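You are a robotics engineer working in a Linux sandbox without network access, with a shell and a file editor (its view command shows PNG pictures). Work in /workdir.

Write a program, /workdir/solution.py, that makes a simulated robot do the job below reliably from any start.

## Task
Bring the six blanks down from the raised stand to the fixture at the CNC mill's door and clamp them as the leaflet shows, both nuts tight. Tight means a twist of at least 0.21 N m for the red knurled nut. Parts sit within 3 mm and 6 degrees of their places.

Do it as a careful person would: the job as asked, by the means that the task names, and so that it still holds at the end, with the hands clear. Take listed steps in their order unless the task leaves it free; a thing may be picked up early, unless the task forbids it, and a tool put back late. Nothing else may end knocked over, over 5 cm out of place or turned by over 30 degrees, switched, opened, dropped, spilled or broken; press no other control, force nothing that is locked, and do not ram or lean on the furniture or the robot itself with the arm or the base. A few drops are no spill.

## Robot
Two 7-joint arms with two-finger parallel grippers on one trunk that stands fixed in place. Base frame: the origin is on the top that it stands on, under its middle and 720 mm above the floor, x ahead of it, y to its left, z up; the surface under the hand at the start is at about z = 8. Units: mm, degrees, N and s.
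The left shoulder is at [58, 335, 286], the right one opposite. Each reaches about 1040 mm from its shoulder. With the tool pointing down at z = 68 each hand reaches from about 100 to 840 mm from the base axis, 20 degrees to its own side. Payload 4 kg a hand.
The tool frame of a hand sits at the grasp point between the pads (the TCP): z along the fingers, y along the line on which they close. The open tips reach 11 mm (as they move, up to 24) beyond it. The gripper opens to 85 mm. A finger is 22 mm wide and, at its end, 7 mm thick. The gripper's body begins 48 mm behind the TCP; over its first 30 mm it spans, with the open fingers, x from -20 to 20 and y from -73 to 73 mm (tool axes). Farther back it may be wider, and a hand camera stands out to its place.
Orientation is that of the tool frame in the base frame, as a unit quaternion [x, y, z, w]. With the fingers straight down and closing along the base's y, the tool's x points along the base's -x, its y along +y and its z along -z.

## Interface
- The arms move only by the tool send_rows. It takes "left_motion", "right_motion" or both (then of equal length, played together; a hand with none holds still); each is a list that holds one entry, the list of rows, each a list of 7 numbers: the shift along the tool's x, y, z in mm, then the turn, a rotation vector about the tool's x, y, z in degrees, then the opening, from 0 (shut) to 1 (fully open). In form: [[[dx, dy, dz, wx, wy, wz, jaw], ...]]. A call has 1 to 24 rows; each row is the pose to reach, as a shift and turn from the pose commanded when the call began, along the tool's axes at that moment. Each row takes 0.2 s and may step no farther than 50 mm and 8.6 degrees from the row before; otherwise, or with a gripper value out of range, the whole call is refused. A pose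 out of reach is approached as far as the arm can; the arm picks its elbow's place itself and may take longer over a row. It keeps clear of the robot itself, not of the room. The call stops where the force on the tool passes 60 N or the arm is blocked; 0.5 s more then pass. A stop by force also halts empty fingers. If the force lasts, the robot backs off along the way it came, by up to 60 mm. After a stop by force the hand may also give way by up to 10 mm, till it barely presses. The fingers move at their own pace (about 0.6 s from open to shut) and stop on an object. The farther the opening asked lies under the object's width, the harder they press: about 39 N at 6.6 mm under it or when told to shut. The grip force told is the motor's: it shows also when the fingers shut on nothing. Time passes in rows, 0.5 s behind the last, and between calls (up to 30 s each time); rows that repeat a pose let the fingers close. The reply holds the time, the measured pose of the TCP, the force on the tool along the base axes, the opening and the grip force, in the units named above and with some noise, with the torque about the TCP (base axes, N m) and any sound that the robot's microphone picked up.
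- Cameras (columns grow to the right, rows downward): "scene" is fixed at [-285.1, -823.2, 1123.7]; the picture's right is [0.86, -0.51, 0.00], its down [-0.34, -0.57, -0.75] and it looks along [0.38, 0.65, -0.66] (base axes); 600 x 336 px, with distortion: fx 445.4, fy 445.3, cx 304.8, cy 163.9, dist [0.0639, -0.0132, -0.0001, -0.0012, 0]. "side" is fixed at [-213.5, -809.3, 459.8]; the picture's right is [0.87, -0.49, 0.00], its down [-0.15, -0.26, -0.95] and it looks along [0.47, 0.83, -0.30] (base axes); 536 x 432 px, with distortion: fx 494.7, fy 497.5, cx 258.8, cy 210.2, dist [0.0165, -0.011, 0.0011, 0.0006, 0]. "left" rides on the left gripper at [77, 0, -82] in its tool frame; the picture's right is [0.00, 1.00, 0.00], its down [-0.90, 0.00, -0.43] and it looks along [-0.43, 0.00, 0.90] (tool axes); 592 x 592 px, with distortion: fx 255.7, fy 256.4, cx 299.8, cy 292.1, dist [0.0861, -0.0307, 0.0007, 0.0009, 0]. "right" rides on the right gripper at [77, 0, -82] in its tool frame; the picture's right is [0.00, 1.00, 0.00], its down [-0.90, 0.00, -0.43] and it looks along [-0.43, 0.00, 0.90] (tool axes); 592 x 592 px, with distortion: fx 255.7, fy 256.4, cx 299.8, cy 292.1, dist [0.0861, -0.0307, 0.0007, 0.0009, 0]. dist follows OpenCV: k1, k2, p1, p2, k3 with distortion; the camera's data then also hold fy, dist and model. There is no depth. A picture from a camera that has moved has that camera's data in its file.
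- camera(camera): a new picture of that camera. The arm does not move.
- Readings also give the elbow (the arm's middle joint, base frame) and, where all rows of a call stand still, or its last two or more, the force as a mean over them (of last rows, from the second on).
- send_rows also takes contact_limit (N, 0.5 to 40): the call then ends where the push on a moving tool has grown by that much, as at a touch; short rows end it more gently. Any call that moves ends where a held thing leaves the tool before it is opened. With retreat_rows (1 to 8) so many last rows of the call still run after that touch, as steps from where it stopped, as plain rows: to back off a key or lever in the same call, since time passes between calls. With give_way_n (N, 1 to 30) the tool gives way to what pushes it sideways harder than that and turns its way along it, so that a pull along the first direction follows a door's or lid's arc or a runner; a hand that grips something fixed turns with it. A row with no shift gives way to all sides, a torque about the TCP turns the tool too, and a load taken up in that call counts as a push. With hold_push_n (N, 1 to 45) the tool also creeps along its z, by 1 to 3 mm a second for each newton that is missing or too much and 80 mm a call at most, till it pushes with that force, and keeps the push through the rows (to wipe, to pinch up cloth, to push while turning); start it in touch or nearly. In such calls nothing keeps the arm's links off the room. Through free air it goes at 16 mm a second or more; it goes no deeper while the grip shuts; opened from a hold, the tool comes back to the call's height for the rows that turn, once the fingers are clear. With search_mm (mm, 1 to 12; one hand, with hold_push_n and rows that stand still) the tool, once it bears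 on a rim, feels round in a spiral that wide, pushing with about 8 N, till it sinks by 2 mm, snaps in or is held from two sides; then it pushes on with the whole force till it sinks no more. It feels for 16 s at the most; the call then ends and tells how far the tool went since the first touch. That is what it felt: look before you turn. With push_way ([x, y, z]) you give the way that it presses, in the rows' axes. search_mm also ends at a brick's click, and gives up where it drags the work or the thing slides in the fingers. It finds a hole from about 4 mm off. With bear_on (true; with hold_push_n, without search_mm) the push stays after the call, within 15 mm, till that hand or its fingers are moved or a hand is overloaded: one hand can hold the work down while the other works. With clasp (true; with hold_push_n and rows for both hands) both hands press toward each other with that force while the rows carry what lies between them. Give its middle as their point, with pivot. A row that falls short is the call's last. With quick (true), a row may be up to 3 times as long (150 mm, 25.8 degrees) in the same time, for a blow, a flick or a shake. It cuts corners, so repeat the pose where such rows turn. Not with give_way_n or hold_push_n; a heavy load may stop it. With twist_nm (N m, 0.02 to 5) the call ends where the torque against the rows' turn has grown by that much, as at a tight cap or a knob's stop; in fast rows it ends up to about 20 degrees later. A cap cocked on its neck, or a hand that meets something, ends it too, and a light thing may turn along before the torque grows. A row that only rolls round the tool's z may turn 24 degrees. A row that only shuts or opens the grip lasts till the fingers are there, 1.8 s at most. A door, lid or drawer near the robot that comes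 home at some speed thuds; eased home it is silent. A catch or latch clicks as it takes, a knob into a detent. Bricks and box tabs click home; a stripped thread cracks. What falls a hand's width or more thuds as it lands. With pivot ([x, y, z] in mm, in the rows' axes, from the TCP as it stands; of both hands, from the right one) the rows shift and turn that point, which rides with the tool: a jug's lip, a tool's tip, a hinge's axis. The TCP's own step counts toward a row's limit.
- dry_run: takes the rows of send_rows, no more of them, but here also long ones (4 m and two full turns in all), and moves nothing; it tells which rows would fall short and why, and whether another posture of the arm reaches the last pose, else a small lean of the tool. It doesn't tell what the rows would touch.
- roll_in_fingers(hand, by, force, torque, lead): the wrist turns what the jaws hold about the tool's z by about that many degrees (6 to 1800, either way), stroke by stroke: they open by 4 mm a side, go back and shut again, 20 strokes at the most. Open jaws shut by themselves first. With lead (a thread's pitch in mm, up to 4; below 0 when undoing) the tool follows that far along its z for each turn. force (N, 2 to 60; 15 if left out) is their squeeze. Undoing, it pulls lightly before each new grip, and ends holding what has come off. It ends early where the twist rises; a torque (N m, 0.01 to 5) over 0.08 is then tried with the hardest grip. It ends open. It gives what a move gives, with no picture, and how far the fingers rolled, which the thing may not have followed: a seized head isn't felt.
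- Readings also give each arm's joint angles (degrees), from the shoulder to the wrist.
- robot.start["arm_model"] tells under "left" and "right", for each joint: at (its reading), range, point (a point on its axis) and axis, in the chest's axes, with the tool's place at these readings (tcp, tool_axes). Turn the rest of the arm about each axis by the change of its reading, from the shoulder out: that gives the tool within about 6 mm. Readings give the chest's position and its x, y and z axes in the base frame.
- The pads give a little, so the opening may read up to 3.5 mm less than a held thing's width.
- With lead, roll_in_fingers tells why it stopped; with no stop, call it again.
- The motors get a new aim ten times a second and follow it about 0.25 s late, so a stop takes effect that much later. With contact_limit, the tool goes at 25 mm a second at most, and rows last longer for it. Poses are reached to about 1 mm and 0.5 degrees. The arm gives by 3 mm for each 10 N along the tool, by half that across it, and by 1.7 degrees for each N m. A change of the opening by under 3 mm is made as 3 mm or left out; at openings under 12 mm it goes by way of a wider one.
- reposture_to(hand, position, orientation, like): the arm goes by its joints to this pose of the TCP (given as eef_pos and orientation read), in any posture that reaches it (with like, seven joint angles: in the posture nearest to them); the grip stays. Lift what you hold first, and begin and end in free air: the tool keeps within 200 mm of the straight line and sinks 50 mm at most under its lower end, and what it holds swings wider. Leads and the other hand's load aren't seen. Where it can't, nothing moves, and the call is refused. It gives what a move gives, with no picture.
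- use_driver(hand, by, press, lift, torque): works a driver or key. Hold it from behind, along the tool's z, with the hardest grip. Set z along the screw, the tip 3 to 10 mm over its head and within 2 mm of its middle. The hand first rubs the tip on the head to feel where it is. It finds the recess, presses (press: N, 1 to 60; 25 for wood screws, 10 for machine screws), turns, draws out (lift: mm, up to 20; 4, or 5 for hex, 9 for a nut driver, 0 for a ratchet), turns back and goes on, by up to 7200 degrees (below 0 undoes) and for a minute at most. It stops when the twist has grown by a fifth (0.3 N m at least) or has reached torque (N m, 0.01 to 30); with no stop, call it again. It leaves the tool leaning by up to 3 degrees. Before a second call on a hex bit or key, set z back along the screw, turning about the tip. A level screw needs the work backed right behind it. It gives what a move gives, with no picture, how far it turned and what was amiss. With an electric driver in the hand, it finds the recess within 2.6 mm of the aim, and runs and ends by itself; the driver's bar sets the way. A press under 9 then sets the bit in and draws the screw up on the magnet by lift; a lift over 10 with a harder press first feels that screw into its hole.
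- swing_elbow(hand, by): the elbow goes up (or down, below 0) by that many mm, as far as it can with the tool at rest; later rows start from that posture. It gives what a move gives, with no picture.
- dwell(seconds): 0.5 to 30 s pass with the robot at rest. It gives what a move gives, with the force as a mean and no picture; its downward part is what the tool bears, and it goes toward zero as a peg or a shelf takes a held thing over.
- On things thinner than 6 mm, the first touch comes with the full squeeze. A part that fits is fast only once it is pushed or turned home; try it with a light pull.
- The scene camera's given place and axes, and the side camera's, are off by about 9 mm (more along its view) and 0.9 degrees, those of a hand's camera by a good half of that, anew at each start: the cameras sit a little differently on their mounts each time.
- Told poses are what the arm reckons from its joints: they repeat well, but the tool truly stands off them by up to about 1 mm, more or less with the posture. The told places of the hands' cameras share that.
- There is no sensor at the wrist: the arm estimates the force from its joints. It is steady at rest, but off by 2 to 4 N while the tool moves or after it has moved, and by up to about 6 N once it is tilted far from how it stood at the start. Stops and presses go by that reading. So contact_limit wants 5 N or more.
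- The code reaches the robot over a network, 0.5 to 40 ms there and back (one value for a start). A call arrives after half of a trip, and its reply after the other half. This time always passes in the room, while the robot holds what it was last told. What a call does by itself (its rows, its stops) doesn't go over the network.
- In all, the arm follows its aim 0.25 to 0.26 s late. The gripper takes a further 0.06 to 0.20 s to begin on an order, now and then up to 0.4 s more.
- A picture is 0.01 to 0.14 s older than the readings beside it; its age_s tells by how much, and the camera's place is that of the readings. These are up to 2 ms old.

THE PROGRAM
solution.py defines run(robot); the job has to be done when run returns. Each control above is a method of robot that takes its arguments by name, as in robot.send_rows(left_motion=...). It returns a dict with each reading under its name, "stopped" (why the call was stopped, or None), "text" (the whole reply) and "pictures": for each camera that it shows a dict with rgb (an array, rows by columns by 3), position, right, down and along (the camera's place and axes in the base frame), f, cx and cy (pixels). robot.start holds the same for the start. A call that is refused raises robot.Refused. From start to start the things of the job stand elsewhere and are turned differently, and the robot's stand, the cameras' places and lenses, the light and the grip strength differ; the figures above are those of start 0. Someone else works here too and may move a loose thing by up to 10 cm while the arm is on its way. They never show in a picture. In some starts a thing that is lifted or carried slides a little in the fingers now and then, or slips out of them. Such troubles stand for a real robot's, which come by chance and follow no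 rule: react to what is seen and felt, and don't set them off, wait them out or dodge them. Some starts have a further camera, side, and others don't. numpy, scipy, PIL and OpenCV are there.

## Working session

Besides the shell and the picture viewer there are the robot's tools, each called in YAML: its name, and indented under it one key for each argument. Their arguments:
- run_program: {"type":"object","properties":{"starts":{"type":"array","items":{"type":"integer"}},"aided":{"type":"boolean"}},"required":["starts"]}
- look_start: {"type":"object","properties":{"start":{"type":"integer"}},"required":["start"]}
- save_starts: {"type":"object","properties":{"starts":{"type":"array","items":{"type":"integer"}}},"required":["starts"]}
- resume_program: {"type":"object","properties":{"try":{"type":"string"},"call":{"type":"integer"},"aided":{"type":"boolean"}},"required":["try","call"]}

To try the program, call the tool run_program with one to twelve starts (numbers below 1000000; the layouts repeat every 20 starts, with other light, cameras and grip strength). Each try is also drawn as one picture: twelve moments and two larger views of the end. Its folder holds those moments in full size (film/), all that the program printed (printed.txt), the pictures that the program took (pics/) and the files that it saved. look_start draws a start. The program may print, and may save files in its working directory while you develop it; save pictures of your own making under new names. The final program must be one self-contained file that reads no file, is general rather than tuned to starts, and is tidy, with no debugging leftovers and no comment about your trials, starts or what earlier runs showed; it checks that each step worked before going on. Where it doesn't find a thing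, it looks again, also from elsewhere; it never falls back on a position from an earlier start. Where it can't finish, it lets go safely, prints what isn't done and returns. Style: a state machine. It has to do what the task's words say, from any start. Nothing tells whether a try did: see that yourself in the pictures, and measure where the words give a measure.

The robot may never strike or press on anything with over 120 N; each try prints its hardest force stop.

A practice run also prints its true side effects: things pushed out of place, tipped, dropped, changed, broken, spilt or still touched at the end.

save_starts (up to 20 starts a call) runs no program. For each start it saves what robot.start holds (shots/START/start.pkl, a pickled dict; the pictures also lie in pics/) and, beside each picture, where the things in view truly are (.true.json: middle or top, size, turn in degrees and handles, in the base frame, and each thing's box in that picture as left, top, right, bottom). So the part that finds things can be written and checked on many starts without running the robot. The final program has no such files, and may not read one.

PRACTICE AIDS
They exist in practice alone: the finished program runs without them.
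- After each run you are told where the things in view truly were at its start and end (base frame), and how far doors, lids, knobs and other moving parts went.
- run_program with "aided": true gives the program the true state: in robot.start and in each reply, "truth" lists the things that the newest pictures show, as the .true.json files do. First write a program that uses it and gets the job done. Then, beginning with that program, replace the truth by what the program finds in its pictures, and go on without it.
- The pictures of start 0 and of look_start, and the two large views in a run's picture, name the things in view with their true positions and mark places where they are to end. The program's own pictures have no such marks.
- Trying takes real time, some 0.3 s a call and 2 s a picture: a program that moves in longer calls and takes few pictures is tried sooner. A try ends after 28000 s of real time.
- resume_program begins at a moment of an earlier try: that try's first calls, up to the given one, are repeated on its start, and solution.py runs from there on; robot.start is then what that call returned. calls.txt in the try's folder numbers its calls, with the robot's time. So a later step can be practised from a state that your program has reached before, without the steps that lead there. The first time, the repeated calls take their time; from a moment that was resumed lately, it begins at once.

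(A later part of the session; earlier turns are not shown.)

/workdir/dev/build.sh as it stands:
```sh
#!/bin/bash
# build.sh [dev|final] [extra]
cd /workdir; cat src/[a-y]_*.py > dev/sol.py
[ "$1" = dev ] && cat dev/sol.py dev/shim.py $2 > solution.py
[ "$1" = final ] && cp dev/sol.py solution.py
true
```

run_program:
  starts: [53,54,55,56,57,58,59,60,61,62]

```text
start 53: the program ran to its end; ended at 928 s after 480 calls; force stops 0; side effects: none; picture: runs/021_start53/film.png
truly, at the start (base frame, mm): steel flange blank middle [204.0, 693.0, 111.0], turned -90.0 degrees; steel flange blank middle [204.0, 557.0, 111.0], turned -90.0 degrees; steel flange blank middle [276.0, 625.0, 111.0], turned -90.0 degrees; brass flange blank middle [204.0, 625.0, 111.0], turned -90.0 degrees; brass flange blank middle [276.0, 693.0, 111.0], turned -90.0 degrees; brass flange blank middle [276.0, 557.0, 111.0], turned -90.0 degrees; bell clamp middle [331.0, 143.0, 20.0], turned -179.0 degrees; bell clamp middle [163.0, 17.0, 20.0], turned 106.0 degrees; red knurled nut middle [216.0, 162.0, 10.0], turned 6.0 degrees; red knurled nut middle [71.0, 193.0, 10.0], turned -172.0 degrees; bench mill door middle [408.0, 648.0, 229.0], slid to 305.0 (shut 0.0, open 305.0); leaflet middle [520.0, -177.0, 133.0], turned -101.0 degrees
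truly, at the end (base frame, mm): steel flange blank middle [195.0, 447.0, 78.0], turned -95.0 degrees; steel flange blank middle [249.0, 416.0, 78.0], turned -114.0 degrees; steel flange blank middle [195.0, 385.0, 78.0], turned -158.0 degrees; brass flange blank middle [249.0, 284.0, 78.0], turned -98.0 degrees; brass flange blank middle [195.0, 253.0, 78.0], turned 15.0 degrees; brass flange blank middle [195.0, 316.0, 78.0], turned -61.0 degrees; bell clamp middle [213.0, 285.0, 93.0], turned -135.0 degrees; bell clamp middle [213.0, 416.0, 93.0], turned -160.0 degrees; red knurled nut middle [213.0, 416.0, 123.0], turned -27.0 degrees; red knurled nut middle [213.0, 284.0, 123.0], turned 155.0 degrees; leaflet middle [520.0, -177.0, 133.0], turned -101.0 degrees
truly, parts that move: bench mill door slides from 0 (shut) to 305 (open) mm: 305 at the start, 305 to 305 on the way, 305 at the end
The knurled nut over the steel blanks bears 0.28 N m.
The knurled nut over the brass blanks bears 0.28 N m.
The fixture is loaded and both nuts are tight.

start 54: the program ran to its end; ended at 1160 s after 628 calls; force stops 0; side effects: none; picture: runs/021_start54/film.png
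truly, at the start (base frame, mm): steel flange blank middle [204.0, 693.0, 111.0], turned -90.0 degrees; steel flange blank middle [204.0, 557.0, 111.0], turned -90.0 degrees; steel flange blank middle [276.0, 625.0, 111.0], turned -90.0 degrees; brass flange blank middle [204.0, 625.0, 111.0], turned -90.0 degrees; brass flange blank middle [276.0, 693.0, 111.0], turned -90.0 degrees; brass flange blank middle [276.0, 557.0, 111.0], turned -90.0 degrees; bell clamp middle [253.0, 166.0, 20.0], turned -11.0 degrees; bell clamp middle [319.0, 54.0, 20.0], turned 93.0 degrees; red knurled nut middle [171.0, 195.0, 10.0], turned 173.0 degrees; red knurled nut middle [340.0, 194.0, 10.0], turned 36.0 degrees; bench mill door middle [408.0, 648.0, 229.0], slid to 305.0 (shut 0.0, open 305.0); leaflet middle [532.0, -182.0, 133.0], turned -103.0 degrees
truly, at the end (base frame, mm): steel flange blank middle [195.0, 447.0, 78.0], turned -95.0 degrees; steel flange blank middle [249.0, 416.0, 78.0], turned -114.0 degrees; steel flange blank middle [195.0, 385.0, 78.0], turned -155.0 degrees; brass flange blank middle [249.0, 284.0, 78.0], turned -95.0 degrees; brass flange blank middle [195.0, 253.0, 78.0], turned 15.0 degrees; brass flange blank middle [195.0, 316.0, 78.0], turned -60.0 degrees; bell clamp middle [212.0, 416.0, 93.0], turned 42.0 degrees; bell clamp middle [213.0, 284.0, 93.0], turned 124.0 degrees; red knurled nut middle [213.0, 416.0, 123.0], turned 152.0 degrees; red knurled nut middle [213.0, 284.0, 123.0], turned -26.0 degrees; leaflet middle [532.0, -182.0, 133.0], turned -103.0 degrees
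truly, parts that move: bench mill door slides from 0 (shut) to 305 (open) mm: 305 at the start, 305 to 305 on the way, 305 at the end
CARRY: the bell clamp slipped
TIGHTEN: the nut is not tight yet
The knurled nut over the steel blanks bears 0.60 N m.
APPROACH: the knurled nut is not as it was last seen
TIGHTEN: the nut is not tight yet
The knurled nut over the brass blanks bears 0.41 N m.
The fixture is loaded and both nuts are tight.

start 55: the program ran to its end; ended at 1044 s after 519 calls; force stops 0; side effects: none; picture: runs/021_start55/film.png
truly, at the start (base frame, mm): steel flange blank middle [204.0, 693.0, 111.0], turned -90.0 degrees; steel flange blank middle [204.0, 557.0, 111.0], turned -90.0 degrees; steel flange blank middle [276.0, 625.0, 111.0], turned -90.0 degrees; brass flange blank middle [204.0, 625.0, 111.0], turned -90.0 degrees; brass flange blank middle [276.0, 693.0, 111.0], turned -90.0 degrees; brass flange blank middle [276.0, 557.0, 111.0], turned -90.0 degrees; bell clamp middle [379.0, 188.0, 20.0], turned -120.0 degrees; bell clamp middle [147.0, 129.0, 20.0], turned 68.0 degrees; red knurled nut middle [135.0, 193.0, 10.0], turned 112.0 degrees; red knurled nut middle [131.0, 21.0, 10.0], turned -20.0 degrees; bench mill door middle [409.0, 648.0, 229.0], slid to 305.0 (shut 0.0, open 305.0); leaflet middle [507.0, -161.0, 133.0], turned -89.0 degrees
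truly, at the end (base frame, mm): steel flange blank middle [195.0, 447.0, 78.0], turned -95.0 degrees; steel flange blank middle [249.0, 416.0, 78.0], turned -115.0 degrees; steel flange blank middle [195.0, 385.0, 78.0], turned -158.0 degrees; brass flange blank middle [249.0, 284.0, 78.0], turned -99.0 degrees; brass flange blank middle [195.0, 253.0, 78.0], turned 14.0 degrees; brass flange blank middle [195.0, 316.0, 78.0], turned 40.0 degrees; bell clamp middle [212.0, 284.0, 93.0], turned -5.0 degrees; bell clamp middle [212.0, 416.0, 93.0], turned 117.0 degrees; red knurled nut middle [213.0, 284.0, 123.0], turned 75.0 degrees; red knurled nut middle [213.0, 416.0, 123.0], turned -78.0 degrees; leaflet middle [507.0, -161.0, 133.0], turned -89.0 degrees
truly, parts that move: bench mill door slides from 0 (shut) to 305 (open) mm: 305 at the start, 305 to 305 on the way, 305 at the end
TIGHTEN: the nut is not tight yet
The knurled nut over the steel blanks bears 0.41 N m.
The knurled nut over the brass blanks bears 0.43 N m.
The fixture is loaded and both nuts are tight.

start 56: the program ran to its end; ended at 1140 s after 592 calls; force stops 0; side effects: none; picture: runs/021_start56/film.png
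truly, at the start (base frame, mm): steel flange blank middle [204.0, 693.0, 111.0], turned -90.0 degrees; steel flange blank middle [204.0, 557.0, 111.0], turned -90.0 degrees; steel flange blank middle [276.0, 625.0, 111.0], turned -90.0 degrees; brass flange blank middle [204.0, 625.0, 111.0], turned -90.0 degrees; brass flange blank middle [276.0, 693.0, 111.0], turned -90.0 degrees; brass flange blank middle [276.0, 557.0, 111.0], turned -90.0 degrees; bell clamp middle [242.0, 162.0, 20.0], turned -55.0 degrees; bell clamp middle [317.0, 83.0, 20.0], turned -135.0 degrees; red knurled nut middle [167.0, 166.0, 10.0], turned -153.0 degrees; red knurled nut middle [232.0, -25.0, 10.0], turned 71.0 degrees; bench mill door middle [408.0, 648.0, 229.0], slid to 305.0 (shut 0.0, open 305.0); leaflet middle [509.0, -185.0, 133.0], turned -103.0 degrees
truly, at the end (base frame, mm): steel flange blank middle [249.0, 416.0, 78.0], turned -145.0 degrees; steel flange blank middle [195.0, 447.0, 78.0], turned -95.0 degrees; steel flange blank middle [195.0, 385.0, 78.0], turned -155.0 degrees; brass flange blank middle [249.0, 284.0, 78.0], turned -100.0 degrees; brass flange blank middle [195.0, 253.0, 78.0], turned 14.0 degrees; brass flange blank middle [195.0, 316.0, 78.0], turned -56.0 degrees; bell clamp middle [213.0, 417.0, 93.0], turned 5.0 degrees; bell clamp middle [213.0, 285.0, 93.0], turned -105.0 degrees; red knurled nut middle [213.0, 284.0, 123.0], turned 72.0 degrees; red knurled nut middle [213.0, 416.0, 123.0], turned 51.0 degrees; leaflet middle [509.0, -185.0, 133.0], turned -103.0 degrees
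truly, parts that move: bench mill door slides from 0 (shut) to 305 (open) mm: 305 at the start, 305 to 305 on the way, 305 at the end
The knurled nut over the steel blanks bears 0.47 N m.
GRIP: the knurled nut slipped
GRIP: the knurled nut slipped
The knurled nut over the brass blanks bears 0.24 N m.
The fixture is loaded and both nuts are tight.

start 57: the program ran to its end; ended at 1088 s after 554 calls; force stops 0; side effects: none; picture: runs/021_start57/film.png
truly, at the start (base frame, mm): steel flange blank middle [204.0, 693.0, 111.0], turned -90.0 degrees; steel flange blank middle [204.0, 557.0, 111.0], turned -90.0 degrees; steel flange blank middle [276.0, 625.0, 111.0], turned -90.0 degrees; brass flange blank middle [204.0, 625.0, 111.0], turned -90.0 degrees; brass flange blank middle [276.0, 693.0, 111.0], turned -90.0 degrees; brass flange blank middle [276.0, 557.0, 111.0], turned -90.0 degrees; bell clamp middle [287.0, 167.0, 20.0], turned 126.0 degrees; bell clamp middle [255.0, 39.0, 20.0], turned -137.0 degrees; red knurled nut middle [3.0, 124.0, 10.0], turned 98.0 degrees; red knurled nut middle [221.0, 194.0, 10.0], turned -111.0 degrees; bench mill door middle [409.0, 648.0, 229.0], slid to 305.0 (shut 0.0, open 305.0); leaflet middle [498.0, -169.0, 133.0], turned -97.0 degrees
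truly, at the end (base frame, mm): steel flange blank middle [195.0, 447.0, 78.0], turned -95.0 degrees; steel flange blank middle [249.0, 416.0, 78.0], turned -115.0 degrees; steel flange blank middle [195.0, 384.0, 78.0], turned -155.0 degrees; brass flange blank middle [249.0, 284.0, 78.0], turned -100.0 degrees; brass flange blank middle [195.0, 252.0, 78.0], turned 10.0 degrees; brass flange blank middle [195.0, 315.0, 78.0], turned 39.0 degrees; bell clamp middle [213.0, 285.0, 93.0], turned 134.0 degrees; bell clamp middle [213.0, 417.0, 93.0], turned -147.0 degrees; red knurled nut middle [213.0, 416.0, 123.0], turned -109.0 degrees; red knurled nut middle [213.0, 284.0, 123.0], turned -104.0 degrees; leaflet middle [498.0, -169.0, 133.0], turned -97.0 degrees
truly, parts that move: bench mill door slides from 0 (shut) to 305 (open) mm: 305 at the start, 305 to 305 on the way, 305 at the end
APPROACH: the bell clamp is not as it was last seen
APPROACH: the bell clamp is not as it was last seen
LOWER: the knurled nut has turned in the fingers
START_THREAD: the nut has not caught the thread
START_THREAD: the nut has not caught the thread
The knurled nut over the steel blanks bears 0.32 N m.
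APPROACH: the knurled nut is not as it was last seen
The knurled nut over the brass blanks bears 0.27 N m.
The fixture is loaded and both nuts are tight.

start 58: the program ran to its end; ended at 942 s after 482 calls; force stops 0; side effects: none; picture: runs/021_start58/film.png
truly, at the start (base frame, mm): steel flange blank middle [204.0, 693.0, 111.0], turned -90.0 degrees; steel flange blank middle [204.0, 557.0, 111.0], turned -90.0 degrees; steel flange blank middle [276.0, 625.0, 111.0], turned -90.0 degrees; brass flange blank middle [204.0, 625.0, 111.0], turned -90.0 degrees; brass flange blank middle [276.0, 693.0, 111.0], turned -90.0 degrees; brass flange blank middle [276.0, 557.0, 111.0], turned -90.0 degrees; bell clamp middle [308.0, 186.0, 20.0], turned -56.0 degrees; bell clamp middle [343.0, 87.0, 20.0], turned 147.0 degrees; red knurled nut middle [161.0, 176.0, 10.0], turned -49.0 degrees; red knurled nut middle [259.0, 12.0, 10.0], turned -113.0 degrees; bench mill door middle [408.0, 648.0, 229.0], slid to 305.0 (shut 0.0, open 305.0); leaflet middle [465.0, -182.0, 133.0], turned -100.0 degrees
truly, at the end (base frame, mm): steel flange blank middle [195.0, 447.0, 78.0], turned -95.0 degrees; steel flange blank middle [249.0, 416.0, 78.0], turned -114.0 degrees; steel flange blank middle [195.0, 385.0, 78.0], turned -155.0 degrees; brass flange blank middle [249.0, 284.0, 78.0], turned -98.0 degrees; brass flange blank middle [195.0, 253.0, 78.0], turned 10.0 degrees; brass flange blank middle [195.0, 315.0, 78.0], turned -60.0 degrees; bell clamp middle [213.0, 416.0, 93.0], turned 31.0 degrees; bell clamp middle [214.0, 284.0, 93.0], turned 166.0 degrees; red knurled nut middle [213.0, 284.0, 123.0], turned -84.0 degrees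; red knurled nut middle [213.0, 416.0, 123.0], turned 111.0 degrees; leaflet middle [465.0, -182.0, 133.0], turned -100.0 degrees
truly, parts that move: bench mill door slides from 0 (shut) to 305 (open) mm: 305 at the start, 305 to 305 on the way, 305 at the end
The knurled nut over the steel blanks bears 0.39 N m.
The knurled nut over the brass blanks bears 0.43 N m.
The fixture is loaded and both nuts are tight.

start 59: the program ran to its end; ended at 881 s after 428 calls; force stops 0; side effects: none; picture: runs/021_start59/film.png
truly, at the start (base frame, mm): steel flange blank middle [204.0, 643.0, 111.0], turned -90.0 degrees; steel flange blank middle [204.0, 507.0, 111.0], turned -90.0 degrees; steel flange blank middle [276.0, 575.0, 111.0], turned -90.0 degrees; brass flange blank middle [204.0, 575.0, 111.0], turned -90.0 degrees; brass flange blank middle [276.0, 643.0, 111.0], turned -90.0 degrees; brass flange blank middle [276.0, 507.0, 111.0], turned -90.0 degrees; bell clamp middle [297.0, 80.0, 20.0], turned 62.0 degrees; bell clamp middle [235.0, -69.0, 20.0], turned -143.0 degrees; red knurled nut middle [33.0, 147.0, 10.0], turned -24.0 degrees; red knurled nut middle [211.0, 62.0, 10.0], turned 65.0 degrees; bench mill door middle [409.0, 598.0, 229.0], slid to 305.0 (shut 0.0, open 305.0); leaflet middle [463.0, -226.0, 133.0], turned -103.0 degrees
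truly, at the end (base frame, mm): steel flange blank middle [249.0, 366.0, 78.0], turned -135.0 degrees; steel flange blank middle [195.0, 397.0, 78.0], turned -120.0 degrees; steel flange blank middle [195.0, 335.0, 78.0], turned -155.0 degrees; brass flange blank middle [249.0, 234.0, 78.0], turned -95.0 degrees; brass flange blank middle [195.0, 203.0, 78.0], turned 0.0 degrees; brass flange blank middle [195.0, 266.0, 78.0], turned -85.0 degrees; bell clamp middle [213.0, 366.0, 93.0], turned 125.0 degrees; bell clamp middle [213.0, 235.0, 93.0], turned -92.0 degrees; red knurled nut middle [213.0, 234.0, 123.0], turned -64.0 degrees; red knurled nut middle [213.0, 366.0, 123.0], turned 21.0 degrees; leaflet middle [463.0, -226.0, 133.0], turned -103.0 degrees
truly, parts that move: bench mill door slides from 0 (shut) to 305 (open) mm: 305 at the start, 305 to 305 on the way, 305 at the end
The knurled nut over the steel blanks bears 0.35 N m.
The knurled nut over the brass blanks bears 0.31 N m.
The fixture is loaded and both nuts are tight.

start 60: the program ran to its end; ended at 902 s after 434 calls; force stops 0; side effects: none; picture: runs/021_start60/film.png
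truly, at the start (base frame, mm): steel flange blank middle [204.0, 593.0, 111.0], turned -90.0 degrees; steel flange blank middle [204.0, 457.0, 111.0], turned -90.0 degrees; steel flange blank middle [276.0, 525.0, 111.0], turned -90.0 degrees; brass flange blank middle [204.0, 525.0, 111.0], turned -90.0 degrees; brass flange blank middle [276.0, 593.0, 111.0], turned -90.0 degrees; brass flange blank middle [276.0, 457.0, 111.0], turned -90.0 degrees; bell clamp middle [152.0, 88.0, 20.0], turned 106.0 degrees; bell clamp middle [287.0, 87.0, 20.0], turned 70.0 degrees; red knurled nut middle [66.0, 89.0, 10.0], turned 26.0 degrees; red knurled nut middle [299.0, -152.0, 10.0], turned 24.0 degrees; bench mill door middle [409.0, 548.0, 229.0], slid to 305.0 (shut 0.0, open 305.0)
truly, at the end (base frame, mm): steel flange blank middle [195.0, 347.0, 78.0], turned -145.0 degrees; steel flange blank middle [195.0, 285.0, 78.0], turned -75.0 degrees; steel flange blank middle [249.0, 316.0, 78.0], turned -135.0 degrees; brass flange blank middle [195.0, 215.0, 78.0], turned -60.0 degrees; brass flange blank middle [195.0, 153.0, 78.0], turned -20.0 degrees; brass flange blank middle [249.0, 184.0, 78.0], turned -160.0 degrees; bell clamp middle [213.0, 317.0, 93.0], turned 106.0 degrees; bell clamp middle [212.0, 184.0, 93.0], turned 65.0 degrees; red knurled nut middle [213.0, 316.0, 123.0], turned -63.0 degrees; red knurled nut middle [213.0, 184.0, 123.0], turned -15.0 degrees; leaflet middle [474.0, -285.0, 133.0], turned -102.0 degrees
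truly, parts that move: bench mill door slides from 0 (shut) to 305 (open) mm: 305 at the start, 305 to 305 on the way, 305 at the end
The knurled nut over the steel blanks bears 0.30 N m.
The knurled nut over the brass blanks bears 0.43 N m.
The fixture is loaded and both nuts are tight.

start 61: the program ran to its end; ended at 1138 s after 559 calls; force stops 0; side effects: none; picture: runs/021_start61/film.png
truly, at the start (base frame, mm): steel flange blank middle [204.0, 693.0, 111.0], turned -90.0 degrees; steel flange blank middle [204.0, 557.0, 111.0], turned -90.0 degrees; steel flange blank middle [276.0, 625.0, 111.0], turned -90.0 degrees; brass flange blank middle [204.0, 625.0, 111.0], turned -90.0 degrees; brass flange blank middle [276.0, 693.0, 111.0], turned -90.0 degrees; brass flange blank middle [276.0, 557.0, 111.0], turned -90.0 degrees; bell clamp middle [306.0, 57.0, 20.0], turned -70.0 degrees; bell clamp middle [194.0, 13.0, 20.0], turned -162.0 degrees; red knurled nut middle [179.0, 192.0, 10.0], turned 8.0 degrees; red knurled nut middle [-7.0, 114.0, 10.0], turned 98.0 degrees; bench mill door middle [409.0, 648.0, 229.0], slid to 305.0 (shut 0.0, open 305.0); leaflet middle [478.0, -174.0, 133.0], turned -98.0 degrees
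truly, at the end (base frame, mm): steel flange blank middle [195.0, 447.0, 78.0], turned -95.0 degrees; steel flange blank middle [249.0, 416.0, 78.0], turned -115.0 degrees; steel flange blank middle [195.0, 385.0, 78.0], turned -156.0 degrees; brass flange blank middle [249.0, 284.0, 78.0], turned -100.0 degrees; brass flange blank middle [195.0, 252.0, 78.0], turned 11.0 degrees; brass flange blank middle [195.0, 316.0, 78.0], turned 40.0 degrees; bell clamp middle [212.0, 284.0, 93.0], turned -56.0 degrees; bell clamp middle [213.0, 417.0, 93.0], turned -91.0 degrees; red knurled nut middle [213.0, 284.0, 123.0], turned -23.0 degrees; red knurled nut middle [213.0, 416.0, 123.0], turned -5.0 degrees; leaflet middle [478.0, -174.0, 133.0], turned -98.0 degrees
truly, parts that move: bench mill door slides from 0 (shut) to 305 (open) mm: 305 at the start, 305 to 305 on the way, 305 at the end
CARRY: the knurled nut slipped
The knurled nut over the steel blanks bears 0.32 N m.
The knurled nut over the brass blanks bears 0.32 N m.
The fixture is loaded and both nuts are tight.

start 62: the program ran to its end; ended at 950 s after 485 calls; force stops 0; side effects: none; picture: runs/021_start62/film.png
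truly, at the start (base frame, mm): steel flange blank middle [204.0, 693.0, 111.0], turned -90.0 degrees; steel flange blank middle [204.0, 557.0, 111.0], turned -90.0 degrees; steel flange blank middle [276.0, 625.0, 111.0], turned -90.0 degrees; brass flange blank middle [204.0, 625.0, 111.0], turned -90.0 degrees; brass flange blank middle [276.0, 693.0, 111.0], turned -90.0 degrees; brass flange blank middle [276.0, 557.0, 111.0], turned -90.0 degrees; bell clamp middle [244.0, 106.0, 20.0], turned 168.0 degrees; bell clamp middle [383.0, 121.0, 20.0], turned -70.0 degrees; red knurled nut middle [232.0, 190.0, 10.0], turned 156.0 degrees; red knurled nut middle [137.0, 45.0, 10.0], turned -50.0 degrees; bench mill door middle [408.0, 648.0, 229.0], slid to 305.0 (shut 0.0, open 305.0); leaflet middle [497.0, -180.0, 133.0], turned -100.0 degrees
truly, at the end (base frame, mm): steel flange blank middle [195.0, 447.0, 78.0], turned -95.0 degrees; steel flange blank middle [249.0, 416.0, 78.0], turned -115.0 degrees; steel flange blank middle [195.0, 385.0, 78.0], turned -155.0 degrees; brass flange blank middle [249.0, 285.0, 78.0], turned -100.0 degrees; brass flange blank middle [195.0, 253.0, 78.0], turned 15.0 degrees; brass flange blank middle [195.0, 316.0, 78.0], turned -60.0 degrees; bell clamp middle [213.0, 417.0, 93.0], turned -121.0 degrees; bell clamp middle [213.0, 285.0, 93.0], turned 44.0 degrees; red knurled nut middle [213.0, 284.0, 123.0], turned 124.0 degrees; red knurled nut middle [213.0, 416.0, 123.0], turned -93.0 degrees; leaflet middle [497.0, -180.0, 133.0], turned -100.0 degrees
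truly, parts that move: bench mill door slides from 0 (shut) to 305 (open) mm: 305 at the start, 305 to 305 on the way, 305 at the end
The knurled nut over the steel blanks bears 0.39 N m.
The knurled nut over the brass blanks bears 0.32 N m.
The fixture is loaded and both nuts are tight.
```

```bash
cd /workdir && cp -r src src_021 && ls runs/021_start54 | head; tail -60 runs/021_start56/calls.txt | cut -c1-220
```

```text
calls.txt
film
film.png
pics
printed.txt
solution.py
533 990.9 s send_rows
534 995.4 s send_rows
535 996.7 s send_rows
536 1002.0 s send_rows
537 1006.9 s send_rows
538 1007.9 s send_rows
539 1013.2 s send_rows
540 1018.6 s send_rows
541 1019.5 s send_rows
542 1024.7 s send_rows
543 1029.6 s send_rows
544 1030.5 s send_rows
545 1035.6 s send_rows
546 1040.1 s send_rows
547 1041.0 s send_rows
548 1046.6 s send_rows
549 1051.5 s send_rows
550 1052.6 s send_rows
551 1057.9 s send_rows
552 1063.2 s send_rows
553 1064.1 s send_rows
554 1069.2 s send_rows
555 1074.5 s send_rows
556 1076.4 s send_rows
557 1081.5 s send_rows
558 1087.2 s send_rows
559 1088.1 s send_rows
560 1092.5 s send_rows
561 1094.0 s send_rows
562 1095.4 s send_rows
563 1097.7 s send_rows
564 1098.8 s send_rows
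565 1099.9 s send_rows
566 1101.6 s send_rows
567 1102.7 s send_rows
568 1103.8 s send_rows
569 1105.3 s send_rows
570 1106.5 s send_rows
571 1107.6 s send_rows
572 1109.4 s send_rows
573 1110.5 s send_rows
574 1111.6 s send_rows
575 1113.2 s send_rows
576 1114.7 s send_rows
577 1115.8 s send_rows
578 1117.5 s send_rows
579 1119.0 s send_rows
580 1120.1 s send_rows
581 1121.9 s send_rows
582 1123.7 s send_rows
583 1125.8 s send_rows
584 1127.5 s send_rows
585 1128.6 s send_rows
586 1128.6 s camera
587 1130.7 s reposture_to
588 1132.7 s reposture_to
589 1133.6 s send_rows
590 1133.6 s camera
591 1136.8 s reposture_to
592 1139.8 s reposture_to
```

View /workdir/runs/021_start54/film.png

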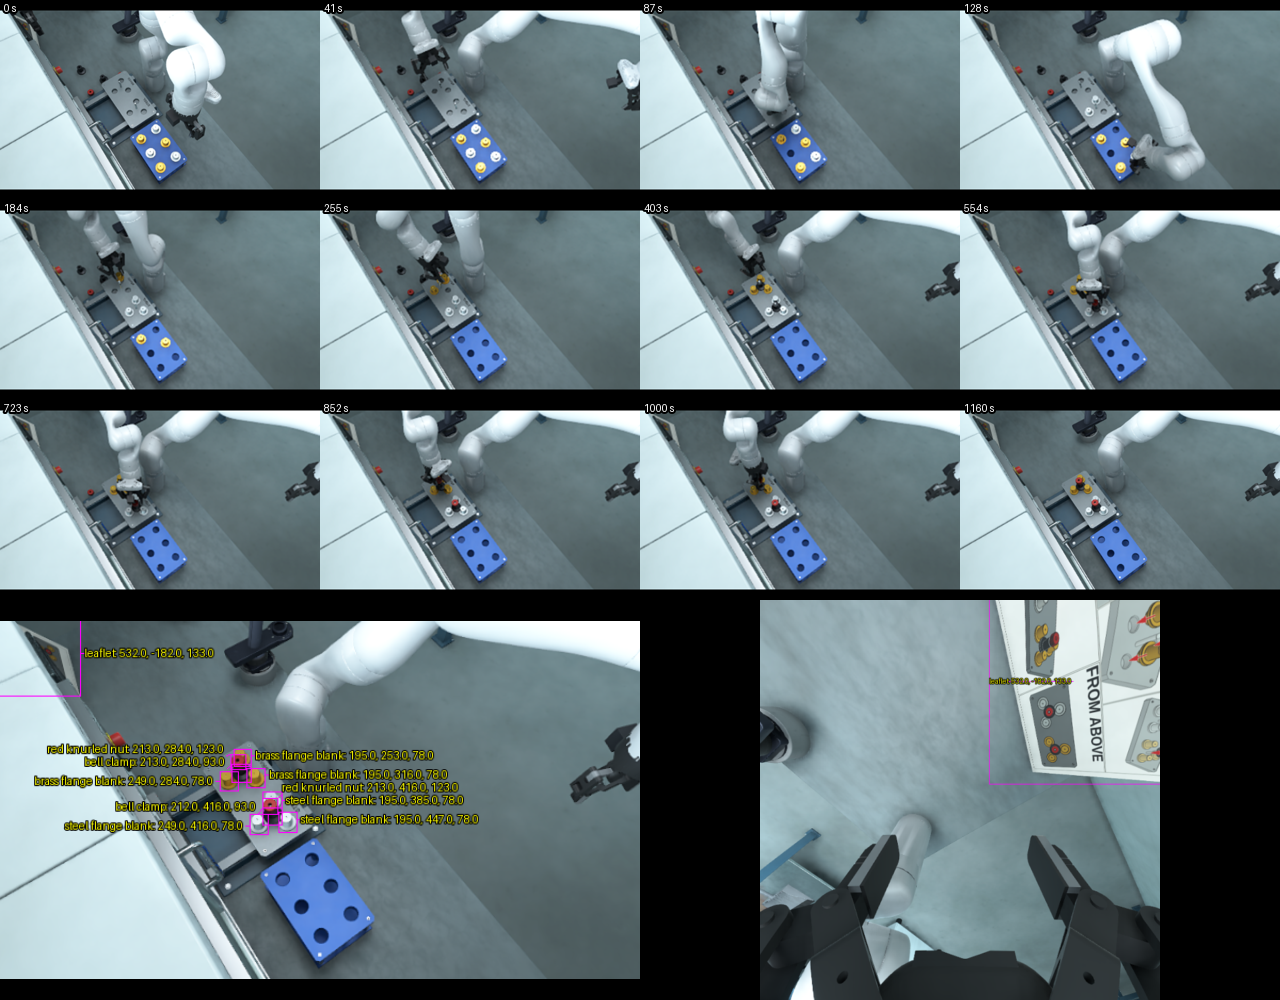

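```bash
cd /workdir && bash dev/build.sh dev && cd dev && python smoke.py 0 | tail -3
```

```text
[527.1] The knurled nut over the steel blanks bears 0.30 N m.
[745.4] The knurled nut over the brass blanks bears 0.30 N m.
[755.2] The fixture is loaded and both nuts are tight.
```

run_program:
  starts: [54,55,56,57]
  aided: true

```text
start 54: the program ran to its end; ended at 1256 s after 664 calls; force stops 0; side effects: none; picture: runs/022_start54/film.png
truly, at the start (base frame, mm): steel flange blank middle [204.0, 693.0, 111.0], turned -90.0 degrees; steel flange blank middle [204.0, 557.0, 111.0], turned -90.0 degrees; steel flange blank middle [276.0, 625.0, 111.0], turned -90.0 degrees; brass flange blank middle [204.0, 625.0, 111.0], turned -90.0 degrees; brass flange blank middle [276.0, 693.0, 111.0], turned -90.0 degrees; brass flange blank middle [276.0, 557.0, 111.0], turned -90.0 degrees; bell clamp middle [253.0, 166.0, 20.0], turned -11.0 degrees; bell clamp middle [319.0, 54.0, 20.0], turned 93.0 degrees; red knurled nut middle [171.0, 195.0, 10.0], turned 173.0 degrees; red knurled nut middle [340.0, 194.0, 10.0], turned 36.0 degrees; bench mill door middle [408.0, 648.0, 229.0], slid to 305.0 (shut 0.0, open 305.0); leaflet middle [532.0, -182.0, 133.0], turned -103.0 degrees
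truly, at the end (base frame, mm): steel flange blank middle [195.0, 447.0, 78.0], turned -95.0 degrees; steel flange blank middle [249.0, 416.0, 78.0], turned -115.0 degrees; steel flange blank middle [195.0, 385.0, 78.0], turned -155.0 degrees; brass flange blank middle [249.0, 284.0, 78.0], turned -99.0 degrees; brass flange blank middle [195.0, 253.0, 78.0], turned 9.0 degrees; brass flange blank middle [195.0, 316.0, 78.0], turned -60.0 degrees; bell clamp middle [213.0, 417.0, 93.0], turned 40.0 degrees; bell clamp middle [214.0, 284.0, 93.0], turned 148.0 degrees; red knurled nut middle [213.0, 416.0, 123.0], turned 153.0 degrees; red knurled nut middle [213.0, 284.0, 123.0], turned -111.0 degrees; leaflet middle [532.0, -182.0, 133.0], turned -103.0 degrees
truly, parts that move: bench mill door slides from 0 (shut) to 305 (open) mm: 305 at the start, 305 to 305 on the way, 305 at the end
[657.9] TIGHTEN: the nut is not tight yet
[794.3] The knurled nut over the steel blanks bears 0.47 N m.
[818.5] APPROACH: the knurled nut is not as it was last seen
[843.2] GRIP: the knurled nut slipped
[1240.0] The knurled nut over the brass blanks bears 0.36 N m.
[1255.5] The fixture is loaded and both nuts are tight.

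start 55: the program ran to its end; ended at 1025 s after 500 calls; force stops 0; side effects: none; picture: runs/022_start55/film.png
truly, at the start (base frame, mm): steel flange blank middle [204.0, 693.0, 111.0], turned -90.0 degrees; steel flange blank middle [204.0, 557.0, 111.0], turned -90.0 degrees; steel flange blank middle [276.0, 625.0, 111.0], turned -90.0 degrees; brass flange blank middle [204.0, 625.0, 111.0], turned -90.0 degrees; brass flange blank middle [276.0, 693.0, 111.0], turned -90.0 degrees; brass flange blank middle [276.0, 557.0, 111.0], turned -90.0 degrees; bell clamp middle [379.0, 188.0, 20.0], turned -120.0 degrees; bell clamp middle [147.0, 129.0, 20.0], turned 68.0 degrees; red knurled nut middle [135.0, 193.0, 10.0], turned 112.0 degrees; red knurled nut middle [131.0, 21.0, 10.0], turned -20.0 degrees; bench mill door middle [409.0, 648.0, 229.0], slid to 305.0 (shut 0.0, open 305.0); leaflet middle [507.0, -161.0, 133.0], turned -89.0 degrees
truly, at the end (base frame, mm): steel flange blank middle [195.0, 447.0, 78.0], turned -95.0 degrees; steel flange blank middle [249.0, 416.0, 78.0], turned -116.0 degrees; steel flange blank middle [195.0, 384.0, 78.0], turned -155.0 degrees; brass flange blank middle [249.0, 284.0, 78.0], turned -97.0 degrees; brass flange blank middle [195.0, 253.0, 78.0], turned 15.0 degrees; brass flange blank middle [195.0, 315.0, 78.0], turned 45.0 degrees; bell clamp middle [213.0, 284.0, 93.0], turned -5.0 degrees; bell clamp middle [213.0, 417.0, 93.0], turned 4.0 degrees; red knurled nut middle [213.0, 284.0, 123.0], turned 72.0 degrees; red knurled nut middle [213.0, 416.0, 123.0], turned -74.0 degrees; leaflet middle [507.0, -161.0, 133.0], turned -89.0 degrees
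truly, parts that move: bench mill door slides from 0 (shut) to 305 (open) mm: 305 at the start, 305 to 305 on the way, 305 at the end
[339.0] APPROACH: the bell clamp is not as it was last seen
[772.7] The knurled nut over the steel blanks bears 0.47 N m.
[1011.1] The knurled nut over the brass blanks bears 0.45 N m.
[1025.2] The fixture is loaded and both nuts are tight.

start 56: the program ran to its end; ended at 1128 s after 588 calls; force stops 0; side effects: none; picture: runs/022_start56/film.png
truly, at the start (base frame, mm): steel flange blank middle [204.0, 693.0, 111.0], turned -90.0 degrees; steel flange blank middle [204.0, 557.0, 111.0], turned -90.0 degrees; steel flange blank middle [276.0, 625.0, 111.0], turned -90.0 degrees; brass flange blank middle [204.0, 625.0, 111.0], turned -90.0 degrees; brass flange blank middle [276.0, 693.0, 111.0], turned -90.0 degrees; brass flange blank middle [276.0, 557.0, 111.0], turned -90.0 degrees; bell clamp middle [242.0, 162.0, 20.0], turned -55.0 degrees; bell clamp middle [317.0, 83.0, 20.0], turned -135.0 degrees; red knurled nut middle [167.0, 166.0, 10.0], turned -153.0 degrees; red knurled nut middle [232.0, -25.0, 10.0], turned 71.0 degrees; bench mill door middle [408.0, 648.0, 229.0], slid to 305.0 (shut 0.0, open 305.0); leaflet middle [509.0, -185.0, 133.0], turned -103.0 degrees
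truly, at the end (base frame, mm): steel flange blank middle [195.0, 447.0, 78.0], turned -95.0 degrees; steel flange blank middle [249.0, 416.0, 78.0], turned -115.0 degrees; steel flange blank middle [195.0, 385.0, 78.0], turned -155.0 degrees; brass flange blank middle [249.0, 284.0, 78.0], turned -100.0 degrees; brass flange blank middle [195.0, 253.0, 78.0], turned 14.0 degrees; brass flange blank middle [195.0, 316.0, 78.0], turned -55.0 degrees; bell clamp middle [213.0, 285.0, 93.0], turned -45.0 degrees; bell clamp middle [212.0, 417.0, 93.0], turned -58.0 degrees; red knurled nut middle [213.0, 284.0, 123.0], turned 0.0 degrees; red knurled nut middle [213.0, 416.0, 123.0], turned 32.0 degrees; leaflet middle [509.0, -185.0, 133.0], turned -103.0 degrees
truly, parts that move: bench mill door slides from 0 (shut) to 305 (open) mm: 305 at the start, 305 to 305 on the way, 305 at the end
[367.1] CHECK: not seen in place: bell clamp over the brass blanks
[413.1] GRIP: the bell clamp slipped
[797.8] The knurled nut over the steel blanks bears 0.41 N m.
[823.3] LOWER: the knurled nut has turned in the fingers
[837.2] START_THREAD: the nut has not caught the thread
[847.4] START_THREAD: the nut has not caught the thread
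[1114.5] The knurled nut over the brass blanks bears 0.26 N m.
[1128.4] The fixture is loaded and both nuts are tight.

start 57: the program ran to its end; ended at 995 s after 504 calls; force stops 0; side effects: none; picture: runs/022_start57/film.png
truly, at the start (base frame, mm): steel flange blank middle [204.0, 693.0, 111.0], turned -90.0 degrees; steel flange blank middle [204.0, 557.0, 111.0], turned -90.0 degrees; steel flange blank middle [276.0, 625.0, 111.0], turned -90.0 degrees; brass flange blank middle [204.0, 625.0, 111.0], turned -90.0 degrees; brass flange blank middle [276.0, 693.0, 111.0], turned -90.0 degrees; brass flange blank middle [276.0, 557.0, 111.0], turned -90.0 degrees; bell clamp middle [287.0, 167.0, 20.0], turned 126.0 degrees; bell clamp middle [255.0, 39.0, 20.0], turned -137.0 degrees; red knurled nut middle [3.0, 124.0, 10.0], turned 98.0 degrees; red knurled nut middle [221.0, 194.0, 10.0], turned -111.0 degrees; bench mill door middle [409.0, 648.0, 229.0], slid to 305.0 (shut 0.0, open 305.0); leaflet middle [498.0, -169.0, 133.0], turned -97.0 degrees
truly, at the end (base frame, mm): steel flange blank middle [195.0, 447.0, 78.0], turned -95.0 degrees; steel flange blank middle [249.0, 416.0, 78.0], turned -115.0 degrees; steel flange blank middle [195.0, 385.0, 78.0], turned -155.0 degrees; brass flange blank middle [249.0, 284.0, 78.0], turned -100.0 degrees; brass flange blank middle [195.0, 253.0, 78.0], turned 9.0 degrees; brass flange blank middle [195.0, 315.0, 78.0], turned 40.0 degrees; bell clamp middle [212.0, 416.0, 93.0], turned -169.0 degrees; bell clamp middle [212.0, 284.0, 93.0], turned -83.0 degrees; red knurled nut middle [213.0, 416.0, 123.0], turned -29.0 degrees; red knurled nut middle [213.0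, 284.0, 123.0], turned -108.0 degrees; leaflet middle [498.0, -169.0, 133.0], turned -97.0 degrees
truly, parts that move: bench mill door slides from 0 (shut) to 305 (open) mm: 305 at the start, 305 to 305 on the way, 305 at the end
[716.9] The knurled nut over the steel blanks bears 0.47 N m.
[732.3] APPROACH: the knurled nut is not as it was last seen
[979.5] The knurled nut over the brass blanks bears 0.33 N m.
[994.9] The fixture is loaded and both nuts are tight.
```

```bash
cd /workdir && awk '/== START_THREAD/{c++} c==1' runs/022_start54/debug.txt | sed -n '1,/== RELEASE/p' | grep -E "^==|twist_nm|^[A-Z]" | sed -E 's/ q\[[^]]*\] el[0-9]+//; s/\{.twist_nm.: ([0-9.]+)\}/T\1/' | cut -c1-150 | head -70
```

```text
== START_THREAD t=391.2 call=235 wall=592 knurled nut over the steel blanks
== RUN_DOWN t=397.9 call=240 wall=603 knurled nut over the steel blanks
  410.0 r [ 213.3  414.7  127.7 -125.    14.9] w29.9 g38.8 F[1.6 1.  1.3] Tz0.08 T0.3 
  416.4 r [ 213.2  415.1  128.  -124.9   15.6] w29.9 g38.5 F[4.  4.4 0.5] Tz0.02 T0.3 
  423.2 r [ 212.9  414.4  127.8 -125.    15.4] w29.9 g39.2 F[3.3 1.3 0.9] Tz0.2 T0.3 
  430.0 r [ 213.1  414.8  127.4 -125.2   15.5] w29.9 g39.0 F[ 4.6  1.6 -0.4] Tz0.12 T0.3 
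  436.6 r [ 213.3  415.1  127.1 -124.7   15.2] w29.9 g38.6 F[4.7 1.7 1.6] Tz0.1 T0.3 
  443.6 r [ 213.1  414.9  128.8 -125.2   15.3] w29.9 g38.4 F[3.6 2.6 3.1] Tz-0.01 T0.3 
  451.1 r [ 212.7  414.1  127.2 -125.1   15.1] w29.9 g38.9 F[ 2.9  0.9 -1.2] Tz0.01 T0.3 
  456.6 r [212.9 414.9 128.5 -88.   15.4] w29.9 g39.2 F[3.4 1.2 1. ] Tz0.19 T0.3 ['stopped in row 4 (right hand): the torque grew by the amount asked'
  463.0 r [ 213.   414.5  127.7 -124.8   15.1] w29.9 g38.3 F[3.3 1.7 0.1] Tz0.18 T0.3 
  471.3 r [ 213.1  414.6  127.7 -124.6   15.1] w29.9 g38.9 F[ 4.6 -0.2  1.1] Tz0.13 T0.3 ['stopped in row 9 (right hand): the torque grew by the amoun
  478.4 r [ 213.   414.8  128.  -125.3   15.4] w29.5 g38.6 F[ 1.6  1.8 -0.3] Tz-0.32 T0.3 
  485.5 r [ 212.9  414.4  127.1 -124.8   15.6] w29.5 g39.1 F[4.7 0.5 0.3] Tz0.03 T0.3 
  491.2 r [213.2 414.  126.7 -88.4  15.1] w29.5 g38.6 F[ 4.  -0.8  2.2] Tz0.07 T0.3 ['stopped in row 5 (right hand): the torque grew by the amount ask
  496.5 r [ 212.7  414.5  128.  -124.6   15.2] w29.2 g38.6 F[ 4.5 -1.6  0. ] Tz-0.03 T0.3 
  502.7 r [ 212.8  414.6  127.8 -125.1   15.1] w29.2 g38.8 F[4.2 2.7 1. ] Tz-0.1 T0.3 
  509.4 r [ 212.6  414.3  127.4 -125.1   14.7] w29.2 g39.0 F[ 2.1 -0.8  0.2] Tz-0.06 T0.3 
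  516.5 r [ 212.6  414.   128.1 -124.7   15.3] w29.2 g39.0 F[ 2.7 -0.4  1.5] Tz0.07 T0.3 
  523.1 r [ 212.9  414.5  128.2 -125.    15.2] w28.8 g38.9 F[5.5 1.6 1.5] Tz0.16 T0.3 
  530.1 r [ 213.2  414.8  127.3 -125.    15. ] w28.8 g38.9 F[3.4 2.3 1.6] Tz-0.05 T0.3 
  536.5 r [ 212.7  414.4  127.7 -125.1   14.9] w28.8 g38.8 F[1.3 0.  0.4] Tz-0.08 T0.3 
  543.4 r [ 212.8  414.4  127.2 -124.8   15.3] w29.2 g38.7 F[3.5 2.7 0.5] Tz0.03 T0.3 
  550.3 r [ 213.2  414.8  128.1 -113.6   15.1] w28.8 g38.7 F[ 3.1 -0.2  0. ] Tz0.0 T0.3 ['stopped in row 8 (right hand): the torque grew by the amount
  555.4 r [213.1 414.7 128.5 -80.6  15.1] w29.9 g38.7 F[ 1.3 -1.5  1.1] Tz-0.14 T0.3 ['stopped in row 4 (right hand): the torque grew by the amount as
== TIGHTEN t=555.4 call=311 wall=806 knurled nut over the steel blanks
  559.5 r [213.3 414.6 127.5 -69.8  15. ] w29.2 g38.5 F[3.4 2.1 1.3] Tz-0.02 T0.75 
  563.3 r [213.  414.7 127.8 -75.9  14.8] w29.2 g38.5 F[ 4.6 -0.1  2.3] Tz0.02 T0.75 
  567.1 r [213.3 414.6 128.2 -82.2  14.8] w29.2 g38.9 F[2.7 0.7 0.8] Tz-0.16 T0.75 
  571.1 r [213.  414.3 128.1 -87.9  14.9] w28.8 g38.8 F[ 4.5 -0.5  2.6] Tz0.12 T0.75 
  574.9 r [213.1 414.6 127.7 -94.   15.1] w28.8 g38.3 F[ 3.6 -1.9  1. ] Tz-0.07 T0.75 
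  578.7 r [212.9 413.2 127.5 -99.7  15. ] w29.2 g38.9 F[ 1.2 -1.9  1.8] Tz-0.1 T0.75 
  582.5 r [ 212.8  413.9  128.  -106.4   14.8] w29.2 g38.8 F[ 4.9 -1.2 -0.3] Tz-0.09 T0.75 
  587.6 r [213.4 414.7 127.3 -72.9  15.4] w29.5 g38.7 F[3.9 2.6 0.1] Tz0.1 T0.75 
  591.4 r [213.4 414.3 128.6 -79.1  15.1] w29.2 g38.7 F[ 5.4  2.1 -0.5] Tz-0.02 T0.75 
  595.2 r [213.  414.8 127.1 -84.8  14.9] w29.2 g38.8 F[ 2.9  0.8 -0.1] Tz-0.08 T0.75 
  599.4 r [213.1 414.7 127.9 -91.3  15. ] w29.2 g39.2 F[ 2.1  1.7 -0.4] Tz-0.17 T0.75 
  603.5 r [213.2 414.2 128.1 -96.7  14.7] w28.8 g39.6 F[4.2 3.  2.2] Tz-0.04 T0.75 
  607.3 r [ 212.9  414.2  127.7 -103.    15.1] w29.2 g38.5 F[ 1.6 -0.7  1.3] Tz0.09 T0.75 
  612.1 r [213.1 414.9 127.9 -71.6  15. ] w29.5 g38.5 F[2.2 3.9 1.8] Tz-0.14 T0.75 
  616.2 r [213.3 414.8 127.6 -77.7  15.1] w29.2 g38.2 F[3.1 2.1 2.5] Tz-0.05 T0.75 
  620.2 r [213.  414.6 127.7 -83.4  15.3] w29.2 g39.2 F[2.5 2.6 2.1] Tz-0.03 T0.75 
  624.2 r [213.1 414.2 128.1 -89.5  15. ] w29.2 g38.6 F[ 5.2 -0.7  2.6] Tz-0.07 T0.75 
  628.2 r [213.1 414.2 127.8 -95.3  14.8] w28.8 g39.0 F[ 3.8 -3.7  1.3] Tz0.03 T0.75 
  632.2 r [ 213.   413.8  127.5 -101.5   14.9] w29.2 g39.1 F[ 3.  -4.  -0.9] Tz-0.17 T0.75 
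  637.0 r [213.3 414.7 128.1 -74.3  15.2] w28.8 g38.7 F[1.3 1.5 1.8] Tz-0.23 T0.75 
  641.0 r [213.3 414.7 128.  -80.8  15. ] w28.8 g38.7 F[ 5.5  0.6 -1.5] Tz-0.04 T0.75 
  645.0 r [213.2 414.8 128.1 -86.7  15.1] w29.2 g38.9 F[3.4 3.9 1.4] Tz-0.03 T0.75 
  648.8 r [213.1 414.2 127.6 -92.1  15.1] w29.2 g39.9 F[ 3.9 -2.9  0.5] Tz0.02 T0.75 
  652.8 r [213.1 414.3 127.8 -98.8  14.8] w29.2 g38.7 F[ 6.2  2.2 -0.6] Tz0.2 T0.75 
  656.8 r [ 213.1  414.5  127.7 -104.2   14.9] w29.2 g38.8 F[ 4.1 -0.5  1.7] Tz0.24 T0.75 
TIGHTEN: the nut is not tight yet
== RECOVER t=657.9 call=387 wall=941 knurled nut over the steel blanks
== CHOOSE t=660.5 call=390 wall=945 knurled nut over the steel blanks
== RUN_DOWN t=660.5 call=390 wall=945 knurled nut over the steel blanks
  670.2 r [213.1 414.7 128.6 -93.4  15.1] w29.5 g38.8 F[5.  1.  0.8] Tz0.08 T0.3 ['stopped in row 5 (right hand): the torque grew by the amount asked'
  676.1 r [ 212.8  414.5  127.5 -125.1   15.1] w29.2 g38.6 F[5.1 3.2 1.3] Tz-0.02 T0.3 
  682.4 r [212.9 414.8 128.  -95.6  15. ] w29.2 g39.2 F[ 3.2 -1.2  0.2] Tz0.15 T0.3 ['stopped in row 5 (right hand): the torque grew by the amount ask
  688.5 r [ 212.8  414.2  127.9 -125.1   15.1] w29.2 g38.5 F[ 1.9 -1.9 -0.1] Tz0.05 T0.3 
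  695.1 r [ 213.1  414.8  127.9 -125.    15.1] w29.2 g38.1 F[ 4.1 -1.9  0.8] Tz0.22 T0.3 
  701.8 r [ 212.8  414.2  127.  -124.8   15.1] w29.2 g38.9 F[2.6 1.  0.9] Tz-0.06 T0.3 
  708.9 r [ 213.2  415.   127.9 -125.    15.4] w29.2 g38.1 F[5.4 2.3 0.4] Tz-0.06 T0.3 
  715.3 r [ 213.2  414.7  127.2 -125.2   15.3] w29.2 g39.0 F[6.3 3.1 0.6] Tz-0.05 T0.3 
  722.0 r [ 213.1  414.7  128.6 -116.6   15.1] w29.2 g39.3 F[2.7 0.8 3.8] Tz0.16 T0.3 ['stopped in row 8 (right hand): the torque grew by the amount a
  729.0 r [ 213.2  415.   128.1 -125.    14.9] w29.5 g38.6 F[ 1.6 -1.6  1.5] Tz-0.07 T0.3 
  735.5 r [ 212.8  414.   126.6 -124.9   15. ] w29.5 g39.0 F[1.6 0.2 1.1] Tz-0.05 T0.3 
  742.4 r [ 212.4  414.   127.  -125.3   15. ] w29.5 g38.1 F[ 2.5 -4.   1.2] Tz-0.01 T0.3 
  748.9 r [ 213.4  415.   128.1 -125.    15.2] w29.5 g38.8 F[3.  2.1 0.8] Tz-0.08 T0.3 
  756.3 r [ 213.1  414.7  127.5 -111.6   15. ] w29.2 g39.1 F[3.2 1.1 1.6] Tz-0.14 T0.3 ['stopped in row 7 (right hand): the torque grew by the amount 
  761.4 r [213.2 414.8 127.9 -86.5  15.2] w29.2 g38.5 F[0.9 1.8 0.9] Tz-0.15 T0.3 ['stopped in row 4 (right hand): the torque grew by the amount asked
```

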